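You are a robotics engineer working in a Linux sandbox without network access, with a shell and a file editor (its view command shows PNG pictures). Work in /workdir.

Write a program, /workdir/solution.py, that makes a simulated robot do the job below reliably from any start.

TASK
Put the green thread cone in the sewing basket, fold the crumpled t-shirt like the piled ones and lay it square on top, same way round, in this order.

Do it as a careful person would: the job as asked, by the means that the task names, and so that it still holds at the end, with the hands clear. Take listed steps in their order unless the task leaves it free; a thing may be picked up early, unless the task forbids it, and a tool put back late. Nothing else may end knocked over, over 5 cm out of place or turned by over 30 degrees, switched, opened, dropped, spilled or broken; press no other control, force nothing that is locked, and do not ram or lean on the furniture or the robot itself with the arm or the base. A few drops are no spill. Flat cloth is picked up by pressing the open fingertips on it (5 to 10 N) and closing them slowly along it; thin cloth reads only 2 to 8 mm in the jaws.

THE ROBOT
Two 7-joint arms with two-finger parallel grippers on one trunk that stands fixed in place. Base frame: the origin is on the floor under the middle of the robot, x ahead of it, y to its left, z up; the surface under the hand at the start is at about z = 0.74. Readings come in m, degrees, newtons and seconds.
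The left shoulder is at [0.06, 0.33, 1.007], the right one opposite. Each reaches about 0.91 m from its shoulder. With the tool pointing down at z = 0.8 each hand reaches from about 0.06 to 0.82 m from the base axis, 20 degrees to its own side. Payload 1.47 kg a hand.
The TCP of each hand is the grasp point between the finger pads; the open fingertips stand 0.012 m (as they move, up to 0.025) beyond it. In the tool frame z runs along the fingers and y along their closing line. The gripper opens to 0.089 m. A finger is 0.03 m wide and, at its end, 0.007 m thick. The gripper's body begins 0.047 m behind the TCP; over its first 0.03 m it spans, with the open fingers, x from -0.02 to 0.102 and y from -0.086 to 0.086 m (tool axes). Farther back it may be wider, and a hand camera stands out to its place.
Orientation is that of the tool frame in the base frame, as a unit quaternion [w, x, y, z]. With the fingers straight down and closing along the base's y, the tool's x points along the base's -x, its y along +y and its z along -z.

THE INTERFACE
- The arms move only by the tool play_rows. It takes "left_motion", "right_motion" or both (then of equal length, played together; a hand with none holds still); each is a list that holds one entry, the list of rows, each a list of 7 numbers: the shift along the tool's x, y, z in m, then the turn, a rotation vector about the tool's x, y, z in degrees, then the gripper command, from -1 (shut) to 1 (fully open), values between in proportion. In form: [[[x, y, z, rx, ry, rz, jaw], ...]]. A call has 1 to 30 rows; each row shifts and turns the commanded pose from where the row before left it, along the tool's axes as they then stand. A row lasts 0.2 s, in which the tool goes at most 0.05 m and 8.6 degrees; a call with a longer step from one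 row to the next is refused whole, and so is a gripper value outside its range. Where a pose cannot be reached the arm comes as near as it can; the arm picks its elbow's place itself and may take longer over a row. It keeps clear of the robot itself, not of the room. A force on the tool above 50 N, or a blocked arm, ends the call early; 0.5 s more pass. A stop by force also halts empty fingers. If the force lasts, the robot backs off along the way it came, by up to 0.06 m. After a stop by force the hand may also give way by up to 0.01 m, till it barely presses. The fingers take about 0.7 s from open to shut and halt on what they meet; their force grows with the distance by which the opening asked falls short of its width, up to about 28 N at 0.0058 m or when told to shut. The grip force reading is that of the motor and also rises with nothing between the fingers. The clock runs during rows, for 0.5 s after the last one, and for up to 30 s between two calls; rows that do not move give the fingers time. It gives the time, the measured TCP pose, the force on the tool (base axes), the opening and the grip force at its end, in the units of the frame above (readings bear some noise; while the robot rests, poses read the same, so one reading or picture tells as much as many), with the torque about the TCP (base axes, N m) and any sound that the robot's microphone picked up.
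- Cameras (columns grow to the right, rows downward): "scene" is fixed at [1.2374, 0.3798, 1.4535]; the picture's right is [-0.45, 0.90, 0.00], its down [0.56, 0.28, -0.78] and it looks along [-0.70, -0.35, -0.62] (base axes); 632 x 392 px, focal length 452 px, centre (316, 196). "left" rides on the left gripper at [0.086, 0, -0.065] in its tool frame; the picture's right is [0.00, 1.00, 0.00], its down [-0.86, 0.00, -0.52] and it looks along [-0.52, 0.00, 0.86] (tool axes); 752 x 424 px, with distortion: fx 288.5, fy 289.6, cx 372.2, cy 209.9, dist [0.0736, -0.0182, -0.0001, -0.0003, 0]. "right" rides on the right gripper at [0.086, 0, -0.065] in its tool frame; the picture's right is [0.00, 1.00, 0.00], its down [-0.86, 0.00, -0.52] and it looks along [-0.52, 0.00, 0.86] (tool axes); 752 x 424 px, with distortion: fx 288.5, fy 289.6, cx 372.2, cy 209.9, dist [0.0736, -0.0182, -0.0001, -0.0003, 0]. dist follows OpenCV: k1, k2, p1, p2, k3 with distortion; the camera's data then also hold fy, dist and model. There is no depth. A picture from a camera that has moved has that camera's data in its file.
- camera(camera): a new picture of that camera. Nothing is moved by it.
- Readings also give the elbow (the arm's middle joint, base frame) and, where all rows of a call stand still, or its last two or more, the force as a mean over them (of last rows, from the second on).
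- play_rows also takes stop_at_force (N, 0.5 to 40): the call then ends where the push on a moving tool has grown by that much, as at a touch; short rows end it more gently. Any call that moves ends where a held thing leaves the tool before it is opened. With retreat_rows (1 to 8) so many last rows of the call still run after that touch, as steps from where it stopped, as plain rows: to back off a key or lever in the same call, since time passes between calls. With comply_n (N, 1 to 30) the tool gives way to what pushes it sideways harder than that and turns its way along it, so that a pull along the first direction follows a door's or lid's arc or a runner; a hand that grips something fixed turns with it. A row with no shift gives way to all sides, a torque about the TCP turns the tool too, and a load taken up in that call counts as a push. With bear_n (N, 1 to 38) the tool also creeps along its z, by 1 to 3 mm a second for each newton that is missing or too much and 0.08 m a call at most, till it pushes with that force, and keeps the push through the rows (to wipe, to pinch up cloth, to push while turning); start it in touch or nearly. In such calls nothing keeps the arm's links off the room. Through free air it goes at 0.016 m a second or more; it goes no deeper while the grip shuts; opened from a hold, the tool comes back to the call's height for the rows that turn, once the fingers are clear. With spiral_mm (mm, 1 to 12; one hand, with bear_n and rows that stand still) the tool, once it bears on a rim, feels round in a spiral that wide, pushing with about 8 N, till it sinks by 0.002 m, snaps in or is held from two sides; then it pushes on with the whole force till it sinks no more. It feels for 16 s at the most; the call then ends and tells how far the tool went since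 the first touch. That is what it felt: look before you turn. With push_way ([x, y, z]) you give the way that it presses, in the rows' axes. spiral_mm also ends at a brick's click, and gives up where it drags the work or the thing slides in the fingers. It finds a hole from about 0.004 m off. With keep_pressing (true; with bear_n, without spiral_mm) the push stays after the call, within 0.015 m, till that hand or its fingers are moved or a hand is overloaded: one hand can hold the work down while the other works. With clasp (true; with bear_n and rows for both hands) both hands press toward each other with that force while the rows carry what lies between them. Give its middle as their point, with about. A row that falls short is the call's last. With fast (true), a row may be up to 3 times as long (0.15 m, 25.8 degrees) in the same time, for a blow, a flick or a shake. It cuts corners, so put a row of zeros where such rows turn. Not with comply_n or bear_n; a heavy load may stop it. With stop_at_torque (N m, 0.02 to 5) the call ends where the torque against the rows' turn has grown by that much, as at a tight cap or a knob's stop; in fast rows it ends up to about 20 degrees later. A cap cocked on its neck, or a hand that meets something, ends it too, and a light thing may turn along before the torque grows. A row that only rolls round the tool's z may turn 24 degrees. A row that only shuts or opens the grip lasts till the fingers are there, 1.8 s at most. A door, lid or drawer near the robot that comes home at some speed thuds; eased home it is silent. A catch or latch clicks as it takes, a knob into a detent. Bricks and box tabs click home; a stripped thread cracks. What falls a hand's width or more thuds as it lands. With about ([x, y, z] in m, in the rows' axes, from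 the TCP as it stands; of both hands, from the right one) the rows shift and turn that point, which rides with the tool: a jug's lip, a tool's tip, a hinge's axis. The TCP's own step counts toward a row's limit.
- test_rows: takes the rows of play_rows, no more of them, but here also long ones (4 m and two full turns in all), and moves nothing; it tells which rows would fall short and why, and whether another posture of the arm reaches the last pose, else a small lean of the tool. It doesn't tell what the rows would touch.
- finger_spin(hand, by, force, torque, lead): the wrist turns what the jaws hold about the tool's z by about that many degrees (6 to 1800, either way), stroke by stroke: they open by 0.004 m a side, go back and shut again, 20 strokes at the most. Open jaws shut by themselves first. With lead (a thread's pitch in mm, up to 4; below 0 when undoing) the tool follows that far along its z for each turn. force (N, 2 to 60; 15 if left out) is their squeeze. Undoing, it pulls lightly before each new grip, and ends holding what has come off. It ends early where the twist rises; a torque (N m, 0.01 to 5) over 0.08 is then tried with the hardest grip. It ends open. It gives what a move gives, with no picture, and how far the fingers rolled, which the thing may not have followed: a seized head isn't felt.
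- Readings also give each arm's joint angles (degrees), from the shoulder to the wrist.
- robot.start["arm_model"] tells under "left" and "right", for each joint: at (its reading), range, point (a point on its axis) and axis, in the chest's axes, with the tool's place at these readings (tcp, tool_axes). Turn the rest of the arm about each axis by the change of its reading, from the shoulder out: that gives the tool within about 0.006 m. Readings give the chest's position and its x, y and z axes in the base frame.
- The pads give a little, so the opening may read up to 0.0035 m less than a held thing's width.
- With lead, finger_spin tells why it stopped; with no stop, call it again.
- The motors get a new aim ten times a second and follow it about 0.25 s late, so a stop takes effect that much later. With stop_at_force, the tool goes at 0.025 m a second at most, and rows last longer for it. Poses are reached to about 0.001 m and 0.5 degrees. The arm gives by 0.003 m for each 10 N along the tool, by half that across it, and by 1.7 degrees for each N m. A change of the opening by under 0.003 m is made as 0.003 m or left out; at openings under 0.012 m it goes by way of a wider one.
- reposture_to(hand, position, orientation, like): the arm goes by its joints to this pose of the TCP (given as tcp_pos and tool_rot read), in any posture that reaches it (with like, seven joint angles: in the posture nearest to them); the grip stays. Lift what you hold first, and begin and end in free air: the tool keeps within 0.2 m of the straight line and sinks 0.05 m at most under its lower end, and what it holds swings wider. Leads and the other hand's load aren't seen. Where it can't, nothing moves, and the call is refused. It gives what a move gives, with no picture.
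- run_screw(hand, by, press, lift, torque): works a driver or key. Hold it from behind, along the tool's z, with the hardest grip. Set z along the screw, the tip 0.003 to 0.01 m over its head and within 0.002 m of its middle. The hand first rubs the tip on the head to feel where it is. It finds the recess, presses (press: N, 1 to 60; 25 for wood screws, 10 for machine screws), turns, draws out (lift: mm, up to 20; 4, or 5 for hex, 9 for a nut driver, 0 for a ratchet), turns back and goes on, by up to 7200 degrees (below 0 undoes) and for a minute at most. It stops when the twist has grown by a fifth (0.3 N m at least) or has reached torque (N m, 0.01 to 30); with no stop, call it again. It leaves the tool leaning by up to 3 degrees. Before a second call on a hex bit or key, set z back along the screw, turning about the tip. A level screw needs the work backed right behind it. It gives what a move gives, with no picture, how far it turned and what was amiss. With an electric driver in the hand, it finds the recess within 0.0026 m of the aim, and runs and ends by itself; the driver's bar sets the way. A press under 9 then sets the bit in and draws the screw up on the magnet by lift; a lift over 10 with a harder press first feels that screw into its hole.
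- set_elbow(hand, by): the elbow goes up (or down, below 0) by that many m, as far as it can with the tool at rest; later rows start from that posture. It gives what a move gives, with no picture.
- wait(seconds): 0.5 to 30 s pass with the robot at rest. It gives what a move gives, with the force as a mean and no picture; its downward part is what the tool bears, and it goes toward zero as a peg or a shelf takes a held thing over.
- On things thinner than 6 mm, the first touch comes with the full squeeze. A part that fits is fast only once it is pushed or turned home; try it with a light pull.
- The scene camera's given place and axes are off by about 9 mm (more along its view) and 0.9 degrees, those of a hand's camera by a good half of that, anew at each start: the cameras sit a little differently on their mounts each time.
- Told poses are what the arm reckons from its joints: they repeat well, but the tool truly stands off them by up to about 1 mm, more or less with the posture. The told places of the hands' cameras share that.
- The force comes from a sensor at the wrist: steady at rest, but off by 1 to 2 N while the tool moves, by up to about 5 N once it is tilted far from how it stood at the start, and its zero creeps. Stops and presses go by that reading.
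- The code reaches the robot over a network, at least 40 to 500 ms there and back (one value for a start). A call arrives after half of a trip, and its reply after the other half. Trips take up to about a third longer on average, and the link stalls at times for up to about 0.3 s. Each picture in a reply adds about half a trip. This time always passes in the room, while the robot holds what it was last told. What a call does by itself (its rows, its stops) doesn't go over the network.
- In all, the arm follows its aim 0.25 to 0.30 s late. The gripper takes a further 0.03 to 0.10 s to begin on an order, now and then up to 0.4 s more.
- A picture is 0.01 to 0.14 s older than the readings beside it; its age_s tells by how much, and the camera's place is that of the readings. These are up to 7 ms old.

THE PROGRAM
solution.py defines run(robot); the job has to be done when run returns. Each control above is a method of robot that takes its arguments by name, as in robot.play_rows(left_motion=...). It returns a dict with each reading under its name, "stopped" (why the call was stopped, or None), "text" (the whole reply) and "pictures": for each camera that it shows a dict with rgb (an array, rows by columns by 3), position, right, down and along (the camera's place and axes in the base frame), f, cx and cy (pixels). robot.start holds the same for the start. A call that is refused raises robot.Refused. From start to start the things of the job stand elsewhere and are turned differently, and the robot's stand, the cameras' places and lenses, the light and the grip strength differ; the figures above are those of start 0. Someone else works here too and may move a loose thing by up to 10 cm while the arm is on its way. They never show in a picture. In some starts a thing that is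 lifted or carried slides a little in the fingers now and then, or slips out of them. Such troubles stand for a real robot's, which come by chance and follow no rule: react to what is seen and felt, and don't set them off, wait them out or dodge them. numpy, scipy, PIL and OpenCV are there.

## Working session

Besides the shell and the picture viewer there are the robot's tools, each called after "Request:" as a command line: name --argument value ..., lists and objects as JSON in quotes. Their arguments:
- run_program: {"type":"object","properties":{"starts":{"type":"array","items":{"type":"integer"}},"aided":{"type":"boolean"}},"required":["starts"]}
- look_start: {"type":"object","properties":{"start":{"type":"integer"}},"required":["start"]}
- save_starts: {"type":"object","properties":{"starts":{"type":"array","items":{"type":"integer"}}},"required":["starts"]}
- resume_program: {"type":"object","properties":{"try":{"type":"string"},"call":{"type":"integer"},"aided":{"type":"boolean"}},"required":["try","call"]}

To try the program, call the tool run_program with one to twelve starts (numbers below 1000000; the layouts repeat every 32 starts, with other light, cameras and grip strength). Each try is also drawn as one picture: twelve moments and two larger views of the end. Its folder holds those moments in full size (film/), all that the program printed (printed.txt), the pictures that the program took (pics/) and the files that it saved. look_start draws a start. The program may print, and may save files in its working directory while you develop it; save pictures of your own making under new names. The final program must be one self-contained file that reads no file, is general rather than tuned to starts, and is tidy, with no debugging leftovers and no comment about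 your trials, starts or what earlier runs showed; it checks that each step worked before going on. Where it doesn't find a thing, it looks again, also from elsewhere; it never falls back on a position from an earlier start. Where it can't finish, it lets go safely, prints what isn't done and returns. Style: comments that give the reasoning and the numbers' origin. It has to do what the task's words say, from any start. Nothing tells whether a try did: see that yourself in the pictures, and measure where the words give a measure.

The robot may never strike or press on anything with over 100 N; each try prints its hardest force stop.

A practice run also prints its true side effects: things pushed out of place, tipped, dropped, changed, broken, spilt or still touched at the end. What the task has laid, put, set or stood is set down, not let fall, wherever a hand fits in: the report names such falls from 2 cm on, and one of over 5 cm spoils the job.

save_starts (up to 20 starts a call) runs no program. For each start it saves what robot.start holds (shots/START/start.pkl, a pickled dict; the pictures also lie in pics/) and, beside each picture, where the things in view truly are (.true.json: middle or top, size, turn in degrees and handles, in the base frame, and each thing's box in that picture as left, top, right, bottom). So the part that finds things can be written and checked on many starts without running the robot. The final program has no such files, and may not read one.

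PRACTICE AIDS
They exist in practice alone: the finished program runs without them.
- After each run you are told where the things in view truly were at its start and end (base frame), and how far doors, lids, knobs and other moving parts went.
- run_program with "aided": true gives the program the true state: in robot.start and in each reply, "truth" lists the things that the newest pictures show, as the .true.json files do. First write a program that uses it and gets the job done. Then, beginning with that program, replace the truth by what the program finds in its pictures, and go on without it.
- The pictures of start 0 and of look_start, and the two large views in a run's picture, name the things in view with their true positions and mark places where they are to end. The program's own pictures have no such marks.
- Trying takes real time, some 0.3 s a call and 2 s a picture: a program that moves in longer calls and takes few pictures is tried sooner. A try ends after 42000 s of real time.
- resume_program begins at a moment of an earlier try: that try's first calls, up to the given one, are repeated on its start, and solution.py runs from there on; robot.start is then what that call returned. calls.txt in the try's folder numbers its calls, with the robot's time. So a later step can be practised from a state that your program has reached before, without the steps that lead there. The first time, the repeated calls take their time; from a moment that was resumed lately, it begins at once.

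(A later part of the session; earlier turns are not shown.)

```bash
cd /workdir; cat src/f_spread.py src/g_fold.py
```

```text
# ------------------------------------------------------- spreading the shirt

HEM_GRIP, INSET = "diagonal", 0.014


class Hold:
    """Two corners to lift the shirt by, how far it hangs under them, and how far apart they can be at most."""

    def __init__(self, kind, corners, drop, widest, left_first=None):
        self.kind, self.corners, self.drop, self.widest = kind, corners, drop, widest
        self.left_first = left_first      # whether the first corner is meant for the left hand; None: either


class Spreader:
    """Brings the shirt to lie flat and face down, its hem toward the robot.

    Hung from any two points and trailed on to the table, it shows true corners on its far side. From those it
    gets to the sleeves' tips; hung from them it shows its hem, and hung from that it falls flat."""

    def __init__(self, bench):
        self.bench, self.arms = bench, bench.arms
        self.history = []                 # the kinds of hold so far

    def drag_out(self, corners):
        """Hang the shirt from one corner, so that it comes undone, and trail it across the table."""
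        bench, arms = self.bench, self.arms
        options = [(30 * rank + cost, hand, grip) for rank, corner in enumerate(corners) for hand in HANDS
                   for cost, grip in bench.grips(hand, corner.xy + INSET * corner.inward, corner.inward, 0.04, slack=90)]
        if not options:
            raise Trouble("no corner of the shirt is within reach")
        _, hand, grip = min(options, key=lambda option: option[0])
        side = SIDE[hand]
        bench.go_alone(hand, bench.raised(hand, grip))
        bench.pinch({hand: grip})
        x, y, yaw = bench.hem_line() + 0.12, bench.centre[1], 180.0 + 20 * side
        # The shirt is 0.5 m at its longest.
        path = [changed(arms.at[hand], z=bench.table + 0.15),
                pose((x, y - 0.14 * side), bench.table + 0.52, yaw, (20, -25 * side)),
                pose((x, y + 0.15 * side), bench.table + 0.07, yaw, (5, -15 * side)),
                pose((x, y + 0.2 * side), bench.table + 0.025, yaw, (0, -10 * side))]
        arms.move(**{hand: [within_reach(hand, s) for s in path]})
        bench.release(hand)

    def holds(self, cloth, fit):
        """Ways to lift the shirt, the most promising first."""
        face_up, last = fit.face_up(), self.history[-1:]
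        # Laid face down with its hem near, the shirt has its left side (+1) in the left hand.
        left_first = None if face_up is None else not face_up
        found = []
        if fit.shows_hem():
            found.append(Hold("hem", [fit.hem_corner(side) for side in (1, -1)], LENGTH, 2 * HEM[1], left_first))
        if fit.shows_sleeves():
            sleeves = Hold("sleeves", [fit.sleeve_tip(side) for side in (1, -1)], 0.33, 2 * SLEEVE[1], left_first)
            found.insert(len(found) if last == ["sleeves"] or face_up is None else 0, sleeves)
        a, b, apex = cloth.extremes()
        a, b = sorted((a, b), key=lambda corner: corner.share - 0.5 * dist(corner.xy, apex.xy))
        # After a lay, the corners farthest apart are those just let go: they would only give the same again.
        pairs = [(a, b), (apex, a), (apex, b)] if last in ([], ["drag"], ["mishap"]) else [(apex, a), (apex, b)]
        if self.history[-3:] != ["corners"] * 3:
            found += [Hold("corners", pair, 0.38, 0.5) for pair in pairs if dist(pair[0].xy, pair[1].xy) > 0.22]
        return [hold for hold in found if None not in hold.corners]

    def grips_for(self, kind, left, right):
        bench, line = self.bench, unit(left.xy - right.xy)
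        if line[1] < -0.25:               # the arms would cross
            return None
        options = {}
        for hand, corner in (("left", left), ("right", right)):
            if kind == "hem" and HEM_GRIP == "along":
                up = perp(line) * np.sign(perp(line) @ corner.inward)
                grips = bench.grips(hand, corner.xy - 0.018 * SIDE[hand] * line + 0.003 * up, line, 0.04, slack=45)
            else:
                grips = bench.grips(hand, corner.xy + INSET * corner.inward, corner.inward, 0.04, slack=90)
            # The hands will turn with the line between them till that lies square to the robot.
            options[hand] = sorted(((cost + 0.4 * max(0.0, abs(s[YAW] - wrap(heading(line) - 90.0) - 180.0) - 60),
                                     [s, bench.raised(hand, s)]) for cost, s in grips),
                                   key=lambda option: option[0])
        return bench.best_pair(options)

    def take(self, hold):
        """Pinch both corners. Returns whether each is in the hand that it is meant for; None if out of reach."""
        options = []
        for first in (True, False):
            pair = self.grips_for(hold.kind, *(hold.corners if first else hold.corners[::-1]))
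            if pair:
                options.append((hold.left_first not in (None, first), *pair))
        if not options:
            return None
        swapped, _, paths = min(options, key=lambda option: option[:2])
        self.bench.pinch({hand: path[0] for hand, path in paths.items()})
        return not swapped

    def poses(self, xy, height, half, yaws, lean, angle=0.0):
        """Both hands either side of a point."""
        across = direction(angle + 90)
        found = {}
        for hand in HANDS:
            out = SIDE[hand] * across
            s = within_reach(hand, pose(xy + half * out, self.bench.table + height, yaws[hand] + angle,
                                        lean * direction(angle) - (12 if half < 0.13 else 3) * out))
            plain = 180.0 + azimuth(hand, s)
            s[YAW] = np.clip(s[YAW], plain - 120, plain + 120)
            while not self.bench.clear(s):
                s[Z] += 0.005
            found[hand] = s
        return found

    def through(self, *stations, **options):
        return self.arms.move(**{hand: [poses[hand] for poses in stations] for hand in HANDS}, **options)

    def lift(self):
        """Raise both hands off the table; returns half their distance and their yaws for a square lay."""
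        at = self.arms.at
        line = at["left"][:3] - at["right"][:3]
        angle, half = wrap(heading(line) - 90.0), max(0.46 * np.linalg.norm(line), 0.09)
        yaws = {hand: at[hand][YAW] - angle for hand in HANDS}
        top = max(self.bench.table + 0.13, *(at[hand][Z] for hand in HANDS))
        stations = [{hand: within_reach(hand, changed(at[hand], xy=at[hand][XY] - 0.04 * SIDE[hand] * line[:2], z=top))
                     for hand in HANDS}]
        if abs(angle) > 45:
            # With one hand behind the other, they come side by side before they go higher.
            stations.append(self.poses(at["right"][XY] + line[:2] / 2, 0.16, half, yaws, 0, 35 * np.sign(angle)))
        self.through(*stations, step=0.035)
        return half, yaws

    def lay(self, hold):
        """Hang the shirt between the hands, draw it taut, and trail it on to the table toward the robot."""
        bench, arms, drop = self.bench, self.arms, hold.drop
        frame = bench.folding_place() if hold.kind == "hem" else Frame((bench.hem_line(), bench.centre[1]), 0.0)
        half, yaws = self.lift()
        near, far = 0.012, drop + 0.04
        while any(far_out(h, frame.place((far, SIDE[h] * half)), bench.table + drop + 0.02) for h in HANDS):
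            far -= 0.01
        high = self.poses(frame.place((far, 0)), drop + 0.02, half, yaws, 15, frame.angle)
        between = (arms.at["left"][XY] + arms.at["right"][XY]) / 2
        self.through(self.poses((between + 2 * frame.place((far, 0))) / 3, drop, half, yaws, 15, frame.angle), high)
        # Slack cloth pulls with under 1 N; taut, the force rises at once.
        self.through({h: changed(s, xy=frame.place((far, SIDE[h] * max(hold.widest / 2, half)))) for h, s in high.items()},
                     step=0.005, touch=2.5)
        if not all(arms.holds(hand) for hand in HANDS):
            raise Trouble("the shirt slipped out of a hand")
        half = dist(arms.at["left"][XY], arms.at["right"][XY]) / 2 - 0.004
        self.through(*(self.poses(frame.place((near + k * (far - near), 0)), height, half, yaws, 30, frame.angle)
                       for k, height in ((0.55, 0.55 * drop), (0.1, 0.045), (0.0, 0.016))), step=0.035)
        bench.release(*HANDS)

    def change_hands(self, hold):
        """Turn the shirt about: put the corners down one behind the other, and take each with the other hand."""
        bench = self.bench
        half, yaws = self.lift()
        near = bench.hem_line() + 0.03
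        half = min(half, (0.72 - near) / 2)              # either hand can pinch as far out as x = 0.72 m
        side = -1.0 if bench.centre[1] > 0 else 1.0      # they go to the side nearer to the robot's middle
        end = np.array([near + half, bench.centre[1] + 0.12 * side])
        start = end - (0, 0.24 * side)
        angle = 84.0 * side
        self.through(self.poses(start, 0.28, half, yaws, 0, angle / 2), self.poses(start, 0.25, half, yaws, 0, angle),
                     self.poses(end, 0.02, half, yaws, 0, angle))
        put = {hand: self.arms.at[hand][XY].copy() for hand in HANDS}
        bench.release(*HANDS)
        cloth = bench.look_at_cloth()
        corners = [cloth.corner(put[hand] - start, put[hand], 0.06) for hand in ("right", "left")]
        if None in corners or not self.take(Hold(hold.kind, corners, hold.drop, hold.widest, True)):
            raise Trouble("the shirt could not be taken the other way round")

    def is_flat(self, fit):
        """Face down, both sides straight, at its full length (the hem may be curled) and with both sleeves out."""
        local = fit.frame.local(fit.cloth.points)
        tips = [fit.sleeve_tip(side) for side in (1, -1)]
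        # A sleeve's true tip is sharp; where it is tucked under, the outline is round or the corner lies too low.
        sleeves_out = all(tip and tip.share < 0.39 and abs(fit.frame.local(tip.xy)[1]) > 0.175
                          and fit.frame.local(tip.xy)[0] > local[:, 0].max() - 0.14 for tip in tips)
        return (fit.face_up() is False and abs(wrap(fit.frame.angle)) < 35 and np.ptp(local[:, 0]) > LENGTH - 0.035
                and min(fit.side_share(side, 0.04, 0.2) for side in (1, -1)) > 0.7 and sleeves_out)

    def step(self, cloth, fit):
        """Lift the shirt once and lay it down again; returns the kind of hold."""
        a, b, apex = cloth.extremes()
        if dist(a.xy, b.xy) < 0.28:
            # A heap is taken where it is nearest.
            self.drag_out([cloth.corner((-1, 0)), a, b, apex])
            return "drag"
        for hold in self.holds(cloth, fit):
            as_meant = self.take(hold)
            if as_meant is not None:
                if hold.kind == "sleeves" and not as_meant:
                    self.change_hands(hold)
                self.lay(hold)
                return hold.kind
        self.drag_out([a, b, apex] if self.history[-1:] == ["drag"] else [apex, a, b])
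        return "drag"

    def run(self):
        bench = self.bench
        for _ in range(10):
            try:
                cloth = bench.look_at_cloth()
                fit = Fit(cloth)
                if self.is_flat(fit):
                    return fit
                self.history.append(self.step(cloth, fit))
            except Trouble:
                self.history.append("mishap")
                bench.let_go()
        raise Trouble("the shirt could not be spread out")


# --------------------------------------------------------- folding and piling

SIDE_GRIP, SIDE_BITE, END_LEAN, SWEEP, SCOOP, BITE, PUT_LEAN = "across", 0.022, 25, 0.02, 45, 0.03, 60


class Folder:
    def __init__(self, bench, fit):
        self.bench, self.arms, self.fit = bench, bench.arms, fit

    def arcs(self, hand, start, goal, crease, inward, height, along=False, pull=0.0):
        """Paths, with their costs, that pinch the cloth at start and carry it over a crease to the goal."""
        bench, gap, options = self.bench, 0.04, []
        before, after = (crease - start) @ inward, (goal - crease) @ inward
        aside = (goal - start) - ((goal - start) @ inward) * inward
        for cost, grip in bench.grips(hand, start, perp(inward) if along else inward, gap, slack=30):
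            # The inner finger stays where it presses and the outer one sweeps the edge up to it.
            closing = axes(grip)[:2, 1]
            opened = grip if along else changed(grip, xy=grip[XY] - closing * np.sign(closing @ inward) * (gap / 2 - 0.002))
            shut = changed(grip, gap=0.0)
            drawn = changed(shut, xy=grip[XY] - pull * inward, z=grip[Z] + 0.004)
            for lean in ({END_LEAN, 0} if bench.clear(opened) else ()):
                path = [drawn]
                for k in np.linspace(0, 1, 7)[1:]:
                    # The radius grows to the full length of the flap on the way up, which draws out any pleat.
                    share = min(1.0, 2 * k)
                    radius = before + (after - before) * share
                    path.append(changed(shut, xy=drawn[XY] + share * aside + inward * (before - radius * np.cos(np.pi * k)),
                                        z=grip[Z] + 0.85 * radius * np.sin(np.pi * k) + height * k,
                                        lean=grip[LEAN] - lean * k * inward))
                path += [changed(path[-1], gap=0.02), changed(path[-1], xy=path[-1][XY] + SWEEP * inward, gap=0.02)]
                if any(far_out(hand, s[XY], s[Z]) for s in path):
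                    continue
                try:
                    path = [within_reach(hand, s) for s in path]
                except Trouble:
                    continue
                if max(yaw_strain(hand, s) for s in path) < 135 and all(bench.clear(s) for s in path):
                    options.append((cost + END_LEAN - lean, [opened, shut] + path))
        return sorted(options, key=lambda option: option[0])

    def fold(self, plans):
        """Make a fold with both hands, by the cheapest of the plans."""
        bench, arms = self.bench, self.arms
        plans = [plan for plan in map(bench.best_pair, plans) if plan]
        if not plans:
            raise Trouble("an edge of the shirt is out of reach")
        paths = min(plans, key=lambda plan: plan[0])[1]
        bench.pinch({h: path[0] for h, path in paths.items()}, {h: path[1] for h, path in paths.items()})
        arms.move(step=0.022, **{h: path[2:-2] for h, path in paths.items()})
        arms.picture("scene")
        if not all(arms.holds(hand) for hand in HANDS):
            raise Trouble("the shirt slipped out of a hand")
        if SWEEP:
            arms.move(step=0.01, **{h: [path[-2], path[-2], path[-1]] for h, path in paths.items()})
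        bench.release(*HANDS)

    def fold_side(self, side):
        fit, half = self.fit, self.bench.pile.width / 2
        local = fit.frame.local(fit.cloth.points)
        # The hem may be curled, so lengths count from the collar.
        frame = Frame(fit.frame.place((local[abs(local[:, 1]) < 0.09, 0].max() - LENGTH, 0)), fit.frame.angle)
        inward, crease = -side * frame.left, frame.place((0, side * half))
        hem, tip = fit.hem_corner(side), fit.sleeve_tip(side)
        if hem is None or tip is None:
            raise Trouble("a side of the shirt is in disorder")
        along = SIDE_GRIP == "along"
        bite = 0.008 if along else SIDE_BITE
        up, across = frame.local(hem.xy)[0] + 0.018, HEM[1] - bite
        corner = (frame.place((up, side * across)), frame.place((up, side * (2 * half - across))), crease, inward, 0.011, along)
        sleeve = (tip.xy + 0.024 * tip.inward, frame.place((SLEEVE[0] - 0.003, side * (2 * half - SLEEVE[1] + 0.028))),
                  crease, inward, 0.018)
        self.fold([{hand: self.arcs(hand, *sleeve), OTHER[hand]: self.arcs(OTHER[hand], *corner)} for hand in HANDS])
        self.fit = Fit(self.bench.look_at_cloth(frame.place((0.21, 0)), 0.55), fit.frame)

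    def strip(self, cloth, frame):
        """The frame along the middle of the cloth between its two long edges, from its near end; its length and width."""
        local, facing = frame.local(cloth.points), cloth.normals @ frame.left
        low, high = local[:, 0].min(), local[:, 0].max()
        inner = (local[:, 0] > low + 0.02) & (local[:, 0] < high - 0.04)
        left, right = (np.polyfit(*local[inner & (side * facing > 0.7)].T, 1) for side in (1, -1))
        slope, offset = (left + right) / 2
        frame = Frame(frame.place((low, offset + slope * low)), frame.angle + np.degrees(np.arctan(slope)))
        local = frame.local(cloth.points)
        end = np.median(local[(cloth.normals @ frame.up < -0.7) & (local[:, 0] < 0.04), 0])
        return (Frame(frame.place((end, 0)), frame.angle), local[:, 0].max() - end,
                np.polyval(left - right, (low + high) / 2))

    def fold_across(self):
        bench = self.bench
        frame, length, width = self.strip(self.fit.cloth, self.fit.frame)
        crease, bite = length - bench.pile.length, 0.026
        # Far out the hands would lie too flat, so the shirt is first drawn nearer, its hem over the table's edge if need be.
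        pull = np.clip(max(dist(frame.place((2 * crease, SIDE[h] * 0.06)), SHOULDER[h][:2]) for h in HANDS) - 0.75, 0.0, 0.13)
        self.fold([{h: self.arcs(h, frame.place((bite, SIDE[h] * (width / 2 - 0.028))),
                                 frame.place((2 * crease - bite, SIDE[h] * (width / 2 - 0.03))),
                                 frame.place((crease, 0)), frame.up, 0.024, pull=pull) for h in HANDS}])
        return Frame(frame.place((crease - pull, 0)), frame.angle)

    def pile_up(self, frame):
        bench, arms = self.bench, self.arms
        bench.see_pile(bench.look("right", bench.pile.centre, 0.45))
        cloth = bench.look_at_cloth(frame.place((0.11, 0)), 0.42, 0.012)
        frame, length, width = self.strip(cloth, frame)
        end, up, pile = frame.origin, frame.up, bench.pile

        def scoop(low_finger, z, way, yaw, lean, gap):
            """The pose that has the tip of the lower finger's pad at a place."""
            s = pose(low_finger, z + 0.001, yaw, lean * way, gap)
            s[XY] += way * gap / 2 * np.cos(np.radians(lean))
            s[Z] += finger_drop(s)
            return s

        yaw = 270.0 + frame.angle
        if SCOOP:
            lean = next(l for l in range(SCOOP, -30, -5) if span("right", scoop(end - 0.02 * up, bench.table, up, yaw, l, 0.06)) > 0.19)
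            bench.go(right=changed(scoop(end - 0.02 * up, bench.table + 0.03, up, yaw, lean, 0.06)), left=bench.rest("left"))
            arms.move(step=0.012, right=[scoop(end - 0.02 * up, bench.table, up, yaw, lean, 0.06), scoop(end + 0.005 * up, bench.table, up, yaw, lean, 0.06)]
                      + [scoop(end + (0.005 + k * (BITE - 0.01)) * up, bench.table, up, yaw, lean, 0.06 * (1 - k)) for k in (0.2, 0.4, 0.6, 0.75, 0.9)])
            arms.move(right=[changed(arms.at["right"], gap=0.0)])
        else:
            grip = within_reach("right", pose(end + BITE * up, bench.table + 0.003, yaw))
            bench.pinch({"right": changed(grip, xy=grip[XY] - 0.025 * up, gap=0.055)}, {"right": grip})
        bench.view("right")
        if not arms.holds("right"):
            raise Trouble("the hand missed the folded shirt")
        s, length, top = arms.at["right"], length - 0.01, bench.pile_top
        near = pile.centre - pile.up * (pile.length / 2 - 0.012)
        turned = 90.0 + heading(pile.up)
        hang = top + length + 0.02
        path = [changed(s, xy=s[XY] + 0.02 * up, z=s[Z] + 0.07), changed(s, xy=s[XY] + 0.1 * up, z=s[Z] + 0.18, lean=(0, 0)),
                changed(s, xy=s[XY] + 0.12 * up, z=hang, lean=(0, 0))]
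        arms.move(step=0.03, right=[within_reach("right", p) for p in path])
        arms.picture("scene")
        path = [pose((s[XY] + 0.12 * up + pile.centre) / 2, hang, (yaw + turned) / 2),
                pose(near + pile.up * (length + 0.02), hang, turned, 10 * pile.up)]
        arms.move(step=0.03, right=[within_reach("right", p) for p in path])
        arms.picture("scene")
        for final in range(PUT_LEAN, -46, -15):
            last = pose(near, top + 0.02, turned, final * pile.up)
            down = [within_reach("right", pose(near + pile.up * (0.5 * length + 0.015), top + 0.5 * length + 0.01, turned, 0.7 * final * pile.up)),
                    pose(near + pile.up * 0.025, last[Z] + 0.012, turned, final * pile.up), last]
            out = changed(last, xy=last[XY] - 0.03 * pile.up, z=last[Z] + 0.012, gap=0.03)
            away = [changed(last, gap=0.03)] * 3 + [out, changed(out, z=out[Z] + 0.03), within_reach("right", changed(out, z=out[Z] + 0.1))]
            if span("right", out) > 0.17 and arms.feasible(right=down + away):
                break
        arms.move(step=0.022, right=down)
        arms.picture("scene")
        arms.move(step=0.02, right=away)
        bench.look("right", pile.centre, 0.42)
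        bench.look("right", pile.centre, 0.25)
        arms.picture("scene")

    def run(self):
        for side in (1, -1):
            self.fold_side(side)
        self.pile_up(self.fold_across())


def run(robot):
    bench = Bench(robot)
    try:
        bench.survey()
        ConeJob(bench).run()
        Folder(bench, Spreader(bench).run()).run()
    except Trouble as trouble:
        print("Not done:", trouble)
    bench.let_go()
```

```bash
cd /workdir; cat src/e_cone.py; cat dev/aid.py dev/variants.py dev/seq.py dev/mp.py dev/all.sh dev/mock.py; ls runs
```

```text
# ------------------------------------------------------------------ the cone

class ConeJob:
    def __init__(self, bench):
        self.bench, self.arms = bench, bench.arms

    def see(self, view):
        """Place of the cone in a picture, and its way if it looks long from there; or None."""
        bench, z = self.bench, self.bench.table + 0.035
        for blob in sorted(view.blobs(GREEN, 40), key=len, reverse=True):
            places = view.places(blob, z)
            centre, way, length, width = box_around(places)
            # Seen from above it is 0.048 m across, from the side 0.07 m long; walls and lettering are neither.
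            if 0.025 < width < 0.075 and length < 0.17 and bench.edge - 0.03 < centre[0] < bench.edge + 0.7:
                return places.mean(0), way if length > 1.35 * width else None
        return None

    def find(self):
        """Search the table, then look straight down on the cone: only a lying one looks long from there."""
        bench = self.bench
        for shift in ((-0.08, -0.1), (0.0, 0.3), (0.0, -0.4), (0.2, 0.0), (-0.2, 0.0)):
            place = bench.centre + shift
            found = self.see(bench.look(nearer_hand(place), place, 0.66))
            for _ in range(3):
                if found is None:
                    break
                place = found[0]
                found = self.see(bench.look(nearer_hand(place), place, 0.36))
                if found and dist(found[0], place) < 0.025:
                    return found
        raise Trouble("the thread cone is not to be seen")

    def grips(self, hand, xy, way):
        """Grips round the middle of a standing cone or across a lying one, with the fingers clear of the shirt."""
        bench = self.bench
        if way is not None:
            options = bench.grips(hand, xy, perp(way), 0.075, bench.table + 0.004, slack=0)
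        else:
            options = bench.grips(hand, xy, perp(xy - SHOULDER[hand][:2]), 0.075, bench.table + 0.022, slack=90)

        def on_shirt(s):
            return self.shirt is not None and max(depth_in(self.shirt.outline, p) for p in hand_points(s)[:4]) > -0.005

        return sorted((s for _, s in options if np.linalg.norm(s[LEAN]) <= 30), key=on_shirt)

    def setting_down(self, hand, grip, xy, goal):
        """The grip carried from xy to a goal. It may turn about the vertical only, so the cone stays upright."""
        options = []
        for turn in range(-120, 121, 15):
            frame = Frame(goal, turn)
            s = changed(grip, xy=frame.place(grip[XY] - xy), yaw=grip[YAW] + turn, lean=frame.turned(grip[LEAN]))
            if all(reachable(hand, changed(s, z=s[Z] + lift)) for lift in (0.0, 0.09)) and yaw_strain(hand, s) < 140:
                options.append(s)
        return min(options, key=lambda s: yaw_strain(hand, s), default=None)

    def plan(self, xy, way):
        """Hand, grip and goal: the basket if one hand reaches both, else a free place that both hands reach."""
        bench = self.bench
        goals = [middle(bench.basket)]
        between = [np.array([x, y]) for x in np.arange(bench.edge + 0.06, 0.62, 0.02) for y in np.arange(-0.2, 0.3, 0.02)]
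        things = [outline for outline, _ in bench.obstacles()] + ([self.shirt.outline] if self.shirt else [])
        between = [p for p in between if max(depth_in(outline, p) for outline in things) < -0.055]
        goals += sorted(between, key=lambda p: max(dist(p, SHOULDER[h][:2]) for h in HANDS))[:5]
        for goal in goals:
            for hand in HANDS:
                for grip in self.grips(hand, xy, way)[:6]:
                    high = changed(grip, z=grip[Z] + 0.09)
                    if reachable(hand, high) and self.setting_down(hand, grip, xy, goal) is not None:
                        return hand, grip, goal
        raise Trouble("the thread cone is out of reach")

    def carry(self, xy, way):
        bench, arms = self.bench, self.arms
        hand, grip, goal = self.plan(xy, way)
        into_basket = depth_in(bench.basket, goal) > 0
        # 0.09 m takes the fingertips over the cone, and the cone's foot over the heap and the basket's rim.
        above = changed(grip, z=grip[Z] + 0.09)
        bench.go_alone(hand, above)
        found = self.see(bench.view(hand))
        if found is None or dist(found[0], xy) > 0.022:
            raise Trouble("the thread cone has moved")
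        arms.move(step=0.03, **{hand: [changed(grip, z=grip[Z] + 0.07)]})
        if arms.move(touch=8.0, **{hand: [grip]}):
            raise Trouble("the fingers met something on their way down")
        arms.move(**{hand: [changed(grip, gap=0.0)]})
        if arms.width(hand) < 0.015:
            raise Trouble("the hand missed the thread cone")
        down = self.setting_down(hand, changed(grip, gap=0.0), xy, goal)
        arms.move(step=0.03, **{hand: [changed(above, gap=0.0), changed(down, z=above[Z])]})
        if into_basket:
            self.follow_basket(hand, down)
            down = changed(down, xy=arms.at[hand][XY])
        if arms.width(hand) < 0.015:
            raise Trouble("the thread cone slipped out of the fingers")
        arms.move(step=0.02, **{hand: [changed(down, z=down[Z] + 0.03)]})
        arms.move(touch=3.0, **{hand: [changed(down, z=down[Z] - 0.012)]})
        loose = changed(arms.at[hand], gap=arms.width(hand) + 0.025)
        arms.move(step=0.03, **{hand: [loose] * 3 + [changed(loose, z=above[Z] + 0.01)]})

    def follow_basket(self, hand, down):
        """From above the basket: see that it is still there, and go after it if it isn't."""
        bench, was = self.bench, middle(self.bench.basket)
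        view = bench.view(hand)
        blobs = view.blobs(BLUE, 300)
        if blobs:
            seen = box_around(view.places(np.vstack(blobs), bench.table + BASKET_HEIGHT))[0]
            # The fingers hide its near part, which shifts what is seen of it by up to 0.03 m.
            if dist(seen, was) > 0.035:
                bench.basket = bench.basket + seen - was
                self.arms.move(step=0.03, **{hand: [changed(self.arms.at[hand], xy=down[XY] + seen - was)]})

    def run(self):
        bench = self.bench
        self.shirt = bench.look_at_cloth(height=0.02)
        for _ in range(8):
            try:
                xy, way = self.find()
                if depth_in(bench.basket, xy) > -0.1:
                    bench.see_basket(bench.look("left", middle(bench.basket), 0.5))
                if depth_in(bench.basket, xy) > 0.015:
                    return
                self.carry(xy, way)
            except Trouble:
                bench.let_go()
        raise Trouble("the thread cone is not in the basket")


# ---- development only
import pickle, time, sys
STARTS = {0: [0.4229, 0.1881, 1.0064], 1: [0.4008, 0.2316, 1.0875], 2: [0.4634, 0.3403, 1.0649], 3: [0.429, 0.1727, 1.0275], 4: [0.4471, 0.1191, 1.02], 5: [0.4415, 0.1383, 1.0484], 6: [0.3639, 0.1447, 1.1001], 7: [0.4097, 0.2157, 1.0776], 8: [0.3759, 0.2706, 1.0668], 9: [0.4031, 0.2278, 1.0805], 10: [0.4786, 0.3463, 1.0396], 11: [0.4926, 0.4005, 1.0634], 12: [0.4458, 0.1242, 1.0285], 13: [0.395, 0.2418, 1.1045], 14: [0.4441, 0.1297, 0.9952], 15: [0.4159, 0.2031, 1.0649], 16: [0.4027, 0.2282, 1.038], 17: [0.4164, 0.2017, 1.0438], 18: [0.446, 0.1243, 0.9993], 19: [0.5328, 0.0913, 1.0197], 20: [0.4339, 0.1612, 1.0258], 21: [0.4484, 0.1149, 1.0575], 22: [0.4597, 0.053, 1.0097], 23: [0.4797, 0.3523, 1.0806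], 24: [0.3678, 0.1334, 1.0809], 25: [0.4547, 0.0861, 1.0265], 26: [0.5057, 0.4333, 1.0519], 27: [0.4327, 0.3914, 1.0019], 28: [0.4342, 0.1582, 1.0634], 29: [0.3712, 0.2766, 1.0846], 30: [0.3953, 0.3588, 1.061], 31: [0.458, 0.4666, 1.1038]}
def which(robot):
    return min(STARTS, key=lambda s: np.linalg.norm(np.array(STARTS[s]) - robot.start['left_tcp_pos']))
_log = open('log.txt', 'a')
def log(*a):
    print(*a, file=_log, flush=True)
class Spy:
    def __init__(self, robot):
        self.r = robot; self.start = robot.start; self.Refused = robot.Refused; self.truth = robot.start.get('truth'); self.n = 0; self.k = 0
    def __getattr__(self, name):
        f = getattr(self.r, name)
        def call(**k):
            t0 = time.time(); self.n += 1
            try:
                r = f(**k)
            except self.r.Refused as e:
                log(self.n, name, 'REFUSED', e); raise
            if r.get('truth'): self.truth = r['truth']
            fr = sys._getframe(1)
            while fr.f_code.co_name in ('move', 'picture', 'feasible', 'reset', 'view', 'go', 'look', 'through', 'look_at_cloth', '<dictcomp>', '<listcomp>', '<genexpr>'): fr = fr.f_back
            tag = '%d %s %s:%d' % (self.n, name[:4], fr.f_code.co_name, fr.f_lineno)
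            if name == 'test_rows':
                'short' in r['text'] and log(tag, r['text'][:300].replace('\n', ' | '))
            elif name == 'camera':
                self.k += 1
                fn = '%03d_%s' % (self.n, fr.f_code.co_name)
                pickle.dump((r['pictures'][k['camera']], self.truth, {a: b for a, b in r.items() if a != 'pictures'}, state()), open(fn + '.pkl', 'wb'))
                log(tag, k['camera'], [(t['own_corners'], t['neck'], t['lies_open']) for t in self.truth or [] if t['name'] == 'yellow t-shirt'])
            else:
                hs = [h for h in HANDS if h + '_motion' in k or k.get('hand') == h]
                log(tag, 't=%.1f r=%.0f' % (r['time'], time.time() - t0), *['%s%s F%s w%.4f j%s' % (h[0], np.round(r[h + '_tcp_pos'], 3), np.round(r[h + '_force'], 1), r[h + '_gripper_width'], np.round(r[h + '_joint angles']).astype(int)) for h in hs],
                    *['\n   !! ' + l[:200] for l in r['text'].splitlines() if 'out of reach' in l or 'stopped' in l or 'sound' in l or 'heard' in l])
            return r
        return call
    def thing(self, name):
        return [t for t in self.truth if t['name'] == name]
    def corners(self):
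        return np.array(self.thing('yellow t-shirt')[0]['own_corners'])

BENCH = []
def state():
    if not BENCH: return None
    d = {k: v for k, v in BENCH[0].__dict__.items() if k != 'arms'}
    if d['pile']: d['pile'] = dict(d['pile'].__dict__)
    d['at'] = dict(BENCH[0].arms.at)
    return d
def _trouble(self, *a):
    Exception.__init__(self, *a); f = sys._getframe(1)
    f.f_back.f_code.co_name in ('arcs', '<listcomp>') and 'arcs' in (f.f_back.f_code.co_name, f.f_back.f_back.f_code.co_name) or log('   TROUBLE', *a, f.f_code.co_name, f.f_back.f_code.co_name, f.f_back.f_back.f_code.co_name)
Trouble.__init__ = _trouble
def _wrap(cls, name, after):
    f = getattr(cls, name)
    def g(self, *a, **k):
        r = f(self, *a, **k); after(self, r, *a, **k); return r
    setattr(cls, name, g)
_wrap(Bench, '__init__', lambda s, r, *a: BENCH.append(s))
_wrap(Bench, 'survey', lambda s, r: log('   SURVEY', {k: (np.round(v, 4).tolist() if not isinstance(v, dict) else {a: np.round(b, 4).tolist() for a, b in v.items()}) for k, v in state().items() if k != 'at'}))
_wrap(Fit, '__init__', lambda s, r, c, *a: log('   FIT score %.2f hem %d sleeves %d area %.3f angle %.0f face_up %s' % (s.score(s.frame), s.shows_hem(), s.shows_sleeves(), area(c.outline), wrap(s.frame.angle), s.face_up()), s.frame.origin.round(3)))
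_wrap(Folder, 'strip', lambda s, r, *a: log('   STRIP', r[0].origin.round(3), '%.1f length %.3f width %.3f' % (r[0].angle, r[1], r[2])))
_wrap(Bench, 'best_pair', lambda s, r, o: log('   PAIR', [len(v) for v in o.values()], r and (round(r[0]), [(p[0][3:6].round().tolist(), p[-1][3:6].round().tolist()) for p in r[1].values()])))
_wrap(Spreader, 'take', lambda s, r, h: log('   TAKE', h.kind, r, [c.xy.round(3) for c in h.corners]))
_run = run
def run(robot):
    n = which(robot); globals().update(VARIANTS.get(n, {})); log('start', n, VARIANTS.get(n))
    _run(Spy(robot))

def _v(hem, inset, side, sbite, lean, sweep, scoop, bite, put):
    return dict(HEM_GRIP=hem, INSET=inset, SIDE_GRIP=side, SIDE_BITE=sbite, END_LEAN=lean, SWEEP=sweep, SCOOP=scoop, BITE=bite, PUT_LEAN=put)
VARIANTS = {
 1: _v('diagonal', 0.014, 'across', 0.022, 25, 0.02, 45, 0.03, 60),
 7: _v('along', 0.014, 'across', 0.022, 25, 0.0, 0, 0.03, 60),
 10: _v('diagonal', 0.010, 'along', 0.022, 25, 0.0, 55, 0.04, 60),
 13: _v('along', 0.014, 'across', 0.016, 0, 0.02, 30, 0.03, 45),
 4: _v('along', 0.018, 'along', 0.022, 25, 0.02, 45, 0.04, 60),
 27: _v('diagonal', 0.014, 'across', 0.022, 0, 0.0, 55, 0.03, 30),
 16: _v('along', 0.014, 'across', 0.016, 25, 0.0, 0, 0.04, 45),
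 3: _v('diagonal', 0.010, 'across', 0.016, 25, 0.02, 45, 0.035, 60),
 22: _v('along', 0.010, 'along', 0.022, 0, 0.0, 45, 0.03, 45),
 26: _v('diagonal', 0.018, 'across', 0.022, 25, 0.02, 45, 0.04, 60),
 0: _v('along', 0.014, 'across', 0.028, 25, 0.02, 30, 0.04, 0),
 21: _v('diagonal', 0.014, 'across', 0.022, 25, 0.0, 0, 0.025, 60)}
# usage: seq.py run starts... [-s scale] [-f first_call] [-m maxcols]: one row per start of the cloth pictures as maps, with the grips that followed
import sys,pickle,glob,re,os
exec(''.join(open(f).read() for f in sorted(glob.glob('src/[a-d]_*.py'))))
a=sys.argv[1:]; opt=dict(s=0.62,f=0,m=9,n='run|shake|change|fold|pile|sprea|tidy|neat|check',w=0)
for k in list(opt):
    if '-'+k in a: i=a.index('-'+k); opt[k]=type(opt[k])(a[i+1]); del a[i:i+2]
rows=[]
for n in a[1:]:
    d=f'runs/{a[0]}_start{n}'; L=open(d+'/log.txt').read().splitlines(); ims=[]
    first=next((i for i,l in enumerate(L) if re.match(r'\s+FIT',l)),0)
    cams=[(i,l) for i,l in enumerate(L) if ' came ' in l and i>=first-1 and 'scene' not in l]
    for k,(i,l) in enumerate(cams):
        c=int(l.split()[0]); f=glob.glob(d+'/%03d_*.pkl'%c)[0]
        if c<opt['f'] or not re.search(opt['n'],f.split('/')[-1]): continue
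        nxt=L[i+1:cams[k+1][0]] if k+1<len(cams) else L[i+1:]
        if len(nxt)==1 and k+1<len(cams) and nxt[0].split()[2].split(':')[0]==l.split()[2].split(':')[0] and 'run' in f: continue
        p=pickle.load(open(f,'rb')); st=p[3]; hand=l.split()[3]; m=View(p[0],st['fix'][hand]).map(0.746).copy()
        t=[t for t in p[1] or [] if t['name']=='yellow t-shirt']
        if t:
            for j,q in enumerate(t[0]['own_corners']): cv2.circle(m,tuple(to_cell(q[:2]).astype(int)),4,(255,0,0) if j<2 else (0,0,255),-1)
        for x in nxt:
            if re.match(r'\d+ play pinch',x):
                for h,v in re.findall(r' ([lr])\[([^\]]*)\]',x): cv2.circle(m,tuple(to_cell(np.array(v.split(),float)[:2]).astype(int)),8,(0,0,0),2)
        cen=st['centre'] if 'pile' not in f else (st['centre']+st['pile']['centre'])/2
        cc=to_cell(cen).astype(int); m=np.pad(m,((200,200),(200,200),(0,0)))[cc[1]+65:cc[1]+325,cc[0]+50:cc[0]+350][::-1,::-1,::-1].copy()
        m=cv2.resize(m,None,fx=opt['s'],fy=opt['s'],interpolation=cv2.INTER_AREA)
        txt=['%s:%d '%(n,c)+' '.join(x.split()[2] for x in nxt if 'FIT' in x)+' '+' '.join(x.split()[1][:4]+x.split()[2][0] for x in nxt if 'TAKE' in x and 'None' not in x)]+[x.strip()[8:36] for x in nxt if 'TROUBLE' in x][:2]
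        for j,x in enumerate(txt): cv2.putText(m,x,(2,11+12*j),0,0.38,(0,0,0) if j==0 else (0,0,200),1,cv2.LINE_AA)
        ims.append(m)
    ims=ims if opt['w'] else ims[:opt['m']]
    for i in range(0,len(ims),opt['m']): rows.append(np.hstack((ims[i:i+opt['m']]+[ims[0]*0]*opt['m'])[:opt['m']]))
cv2.imwrite('dev/v.png',np.vstack(rows))
# usage: mp.py cols scale pkls... : maps (x up, y left) around the work centre, with true corners
import sys,pickle,glob,re,os
exec(''.join(open(f).read() for f in sorted(glob.glob('src/[a-d]_*.py'))))
cols=int(sys.argv[1]); sc=float(sys.argv[2]); ims=[]
z=float(os.environ.get('Z',0.746)); H=int(os.environ.get('H',130)); W=int(os.environ.get('W',140))
for f in sys.argv[3:]:
    p=pickle.load(open(f,'rb')); st=p[3]
    hand='right' if dist(p[0]['position'],st['at']['right'][:3])<dist(p[0]['position'],st['at']['left'][:3]) else 'left'
    v=View(p[0],st['fix'][hand]); t=[t for t in p[1] or [] if t['name']=='yellow t-shirt']
    cen=np.array(st['centre'])
    if os.environ.get('C')=='shirt' and t: cen=np.array(t[0]['centre'][:2])
    if os.environ.get('C')=='pile': cen=st['pile']['centre']
    cell=CELL/sc
    r,c=np.mgrid[:int(2*H*sc),:int(2*W*sc)]
    pts=np.stack([cen[0]+H*CELL-r*cell,cen[1]+W*CELL-c*cell,np.full(r.shape,z)],-1)
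    m=cv2.remap(np.ascontiguousarray(p[0]['rgb']),v.pixels(pts).astype(np.float32),None,cv2.INTER_CUBIC)[:,:,::-1].copy()
    px=lambda q:(int((cen[1]+W*CELL-q[1])/cell),int((cen[0]+H*CELL-q[0])/cell))
    if t:
        for j,q in enumerate(t[0]['own_corners']): cv2.circle(m,px(q),3,(0,0,255) if j<2 else (255,0,0),-1)
    for k in range(-8,9):
        x=round(cen[0]*20+k)/20; y=round(cen[1]*20+k)/20
        cv2.putText(m,'-%.2f'%x,(0,px((x,0))[1]+3),0,0.3,(0,0,0),1); k%2 or cv2.putText(m,'|%.2f'%y,(px((0,y))[0]-1,m.shape[0]-3),0,0.3,(0,0,0),1)
    cv2.putText(m,f.replace('runs/','')[:-4],(40,12),0,0.42,(0,0,0),1,cv2.LINE_AA); ims.append(m)
while len(ims)%cols: ims.append(ims[0]*0)
cv2.imwrite('dev/v.png',np.vstack([np.hstack(ims[i:i+cols]) for i in range(0,len(ims),cols)]))
for n in ${1:-$(seq 0 31)}; do python3 dev/mock.py $n line,sleeves,flatup,inline,sleeves,flat,half,strip,packet,none 2>&1 | grep -v "^span right 0.1[5-7]\|^  [0-9]" | cut -c1-210 | tail -3 | grep -v "none time.*\[\]"; done
# crude stand-in for the robot: flat painted world, scripted shirt states
import sys,pickle,os,numpy as np,cv2
os.makedirs('/tmp/mock',exist_ok=True)
src=open('/workdir/solution.py').read(); os.chdir('/tmp/mock'); open('log.txt','w')
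G={'__name__':'s'}; exec(compile(src,'solution.py','exec'),G); globals().update({k:v for k,v in G.items() if k[0]!='_'})
n=int(sys.argv[1]); st=pickle.load(open(f'/workdir/shots/{n}/start.pkl','rb')); Lay=pickle.load(open('/workdir/dev/layouts.pkl','rb'))[n]
script=sys.argv[2].split(',') if len(sys.argv)>2 else ['line','diag','sleeves','flatup','inline','sleeves','flat','half','strip','packet','none']
class Mock:
    class Refused(Exception): pass
    def __init__(s):
        s.start=st; s.p={h:np.array(st[h+'_tcp_pos'],float) for h in HANDS}; s.R={h:Rotation.from_quat(np.roll(st[h+'_tool_rot'],-1)).as_matrix() for h in HANDS}
        s.w={h:0.089 for h in HANDS}; s.t=0; s.cone=Lay['cone'].copy(); s.has=None; s.shape='heap'; s.k=0; s.shut={h:False for h in HANDS}; s.maxspan=0; s.mingap=1
    def reply(s,**k):
        d=dict(time=s.t,stopped=None,text='',pictures={})
        for h in HANDS:
            d.update({h+'_tcp_pos':s.p[h].tolist(),h+'_tool_rot':np.roll(Rotation.from_matrix(s.R[h]).as_quat(),1).tolist(),h+'_force':[0,0,0],h+'_gripper_width':max(s.w[h],0.04 if s.has==h else 0.003),h+'_joint angles':[0]*7})
        d.update(k); return d
    def test_rows(s,**k): return dict(text='every row is in reach')
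    def reposture_to(s,hand,position,orientation,like):
        s.p[hand]=np.array(position); s.R[hand]=Rotation.from_quat(np.roll(orientation,-1)).as_matrix(); s.t+=3; return s.reply()
    def play_rows(s,stop_at_force=None,**k):
        both=any(s.shut[h] and s.has!=h for h in HANDS)
        for key,rows in k.items():
            h=key[:-7]; assert 1<=len(rows[0])<=30
            for r in rows[0]:
                assert np.linalg.norm(r[:3])<=0.05 and np.linalg.norm(r[3:6])<=8.6,r
                s.p[h]=s.p[h]+s.R[h]@r[:3]; s.R[h]=s.R[h]@Rotation.from_rotvec(np.radians(r[3:6])).as_matrix(); s.w[h]=(r[6]+1)/2*0.089
                q=Arms.measured(type('A',(),dict(reading=s.reply()))(),h,s.w[h]); sp=span(h,q)
                if sp>0.645 or sp<0.17: print('span',h,round(sp,3),q.round(2),sys._getframe(3).f_code.co_name)
                if hand_points(q)[:,2].min()<0.738 and not stop_at_force: print('table',h,q.round(3),sys._getframe(3).f_code.co_name)
                if s.w[h]<1e-6 and not s.shut[h]:
                    s.shut[h]=True
                    if dist(s.p[h][:2],s.cone)<0.03: s.has=h
                if s.w[h]>0.01 and s.shut[h]:
                    s.shut[h]=False
                    if s.has==h: s.has=None; s.cone=s.p[h][:2].copy()
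        s.t+=0.2*len(rows[0])+0.6
        if both and not any(s.shut.values()) and s.k<len(script): s.shape=script[s.k]; s.k+=1; s.put={h:s.p[h][:2].copy() for h in HANDS}
        return s.reply()
    def camera(s,camera):
        if camera=='scene': return s.reply(pictures={'scene':st['pictures']['scene']})
        b=G['BENCH'][0]; Y=(205,150,35); pic=dict(st['pictures'][camera]); R=s.R[camera]
        pic.update(position=s.p[camera]+R@CAMERA,right=R@[0,1,0],down=R@unit([-.86,0,-.52]),along=R@unit([-.52,0,.86]))
        v=View(pic); im=np.full((424,752,3),90,np.uint8)
        def poly(P,z,c):
            P=sampled(np.array(P),0.01)[0]; px=v.pixels(np.c_[P,np.full(len(P),z)]); px=px[px[:,0]>-999]
            if len(px)>2: cv2.fillPoly(im,[np.round(px*8).astype(np.int32)],c,shift=3)
        def disc(c,r): return [c+r*direction(a) for a in range(0,360,20)]
        e=Lay['edge']; im[:]=(210,200,180); poly([(e-0.4,-1),(e,-1),(e,1),(e-0.4,1)],0.74,(90,90,90))
        poly(rectangle(Lay['basket'],direction(Lay['byaw']),.14,.18),0.79,(30,110,190)); u=direction(np.clip(Lay['pyaw'],-35,35))
        poly(rectangle(Lay['pile'],u,.225,.185),0.782,Y); poly(disc(Lay['pile']-0.015*u,0.012),0.782,(220,60,40)); poly(rectangle(Lay['pile']-0.075*u,u,0.01,0.08),0.782,(150,140,50))
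        f=Frame((b.hem_line(),b.centre[1]),0)
        if s.shape in('flat','flatup','half','strip','packet'):
            if not hasattr(s,'spot'): s.spot=b.folding_place()
            f=s.spot
        hold=[h for h in HANDS if s.shut[h] and s.has!=h]
        if hold and s.shape=='heap':
            p=s.p[hold[0]][:2]; poly(rectangle(p-(0,0.17*SIDE[hold[0]]),direction(90),0.34,0.06),0.745,Y)
        elif s.shape=='heap': poly(rectangle(Lay['heap'],direction(20),0.19,0.17),0.745,Y)
        elif s.shape=='line': poly(rectangle(np.array([b.hem_line()+0.12,b.centre[1]]),direction(90),0.4,0.08),0.745,Y)
        elif s.shape=='none': pass
        elif s.shape in('half','strip','packet'):
            poly(f.place([(max(u,0.205) if s.shape=='packet' else u,np.clip(v,-1 if s.shape=='half' else -0.093,0.093)) for u,v in sampled(PATTERN,0.005)[0]]),0.745,Y)
        elif s.shape=='diag':
            g=Frame(f.origin+(0.08,-0.15),55); poly(g.place([p for p in PATTERN if not (p[0]==0 and p[1]>0)]),0.745,Y); poly(disc(g.place(FLOWER),0.012),0.745,(220,60,40))
        elif s.shape=='sleeves': poly(Frame(f.origin+(0.31,0),180).place([p for p in PATTERN if p[0]<0.39]),0.745,Y)
        elif s.shape=='inline':
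            a,c=s.put['left'],s.put['right']; d=np.array([0,np.sign(b.centre[1]-a[1])*0.2]); poly([a,c,(a+c)/2+d],0.745,Y)
        else:
            poly(f.place(PATTERN),0.745,Y)
            if s.shape=='flatup': poly(disc(f.place(FLOWER),0.012),0.745,(220,60,40))
        if not s.has: poly(disc(s.cone,0.022),0.775,(20,90,40))
        pic['rgb']=im; return dict(pictures={camera:pic})
m=Mock(); G['run'](m); print(n,'edge %.2f y0 %.2f'%(G['BENCH'][0].edge,G['BENCH'][0].centre[1]),hasattr(m,'spot') and (m.spot.origin.round(2).tolist(),m.spot.angle),m.shape,'time %.0f'%m.t,'calls',len(open('log.txt').readlines()),[l.strip()[:90] for l in open('log.txt') if 'TROUBLE' in l or 'TAKE' in l or 'PAIR' in l][:32] if len(sys.argv)>3 else [l.strip()[8:90] for l in open('log.txt') if 'TROUBLE' in l][:4])
002_start1
004_start1
005_start1
006_start1
006_start13
007_start1
007_start10
007_start13
007_start17
007_start23
007_start7
008_start1
008_start10
008_start11
008_start13
008_start17
008_start23
008_start7
008_start9
009_start0
009_start16
009_start22
009_start26
010_start0
010_start1
010_start10
010_start13
010_start16
010_start21
010_start22
010_start26
010_start27
010_start3
010_start4
010_start7
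011_start0
011_start1
011_start10
011_start13
011_start16
011_start21
011_start22
011_start26
011_start27
011_start3
011_start4
011_start7
012_start0
012_start1
012_start10
012_start13
012_start16
012_start21
012_start22
012_start26
012_start27
012_start3
012_start4
012_start7
```

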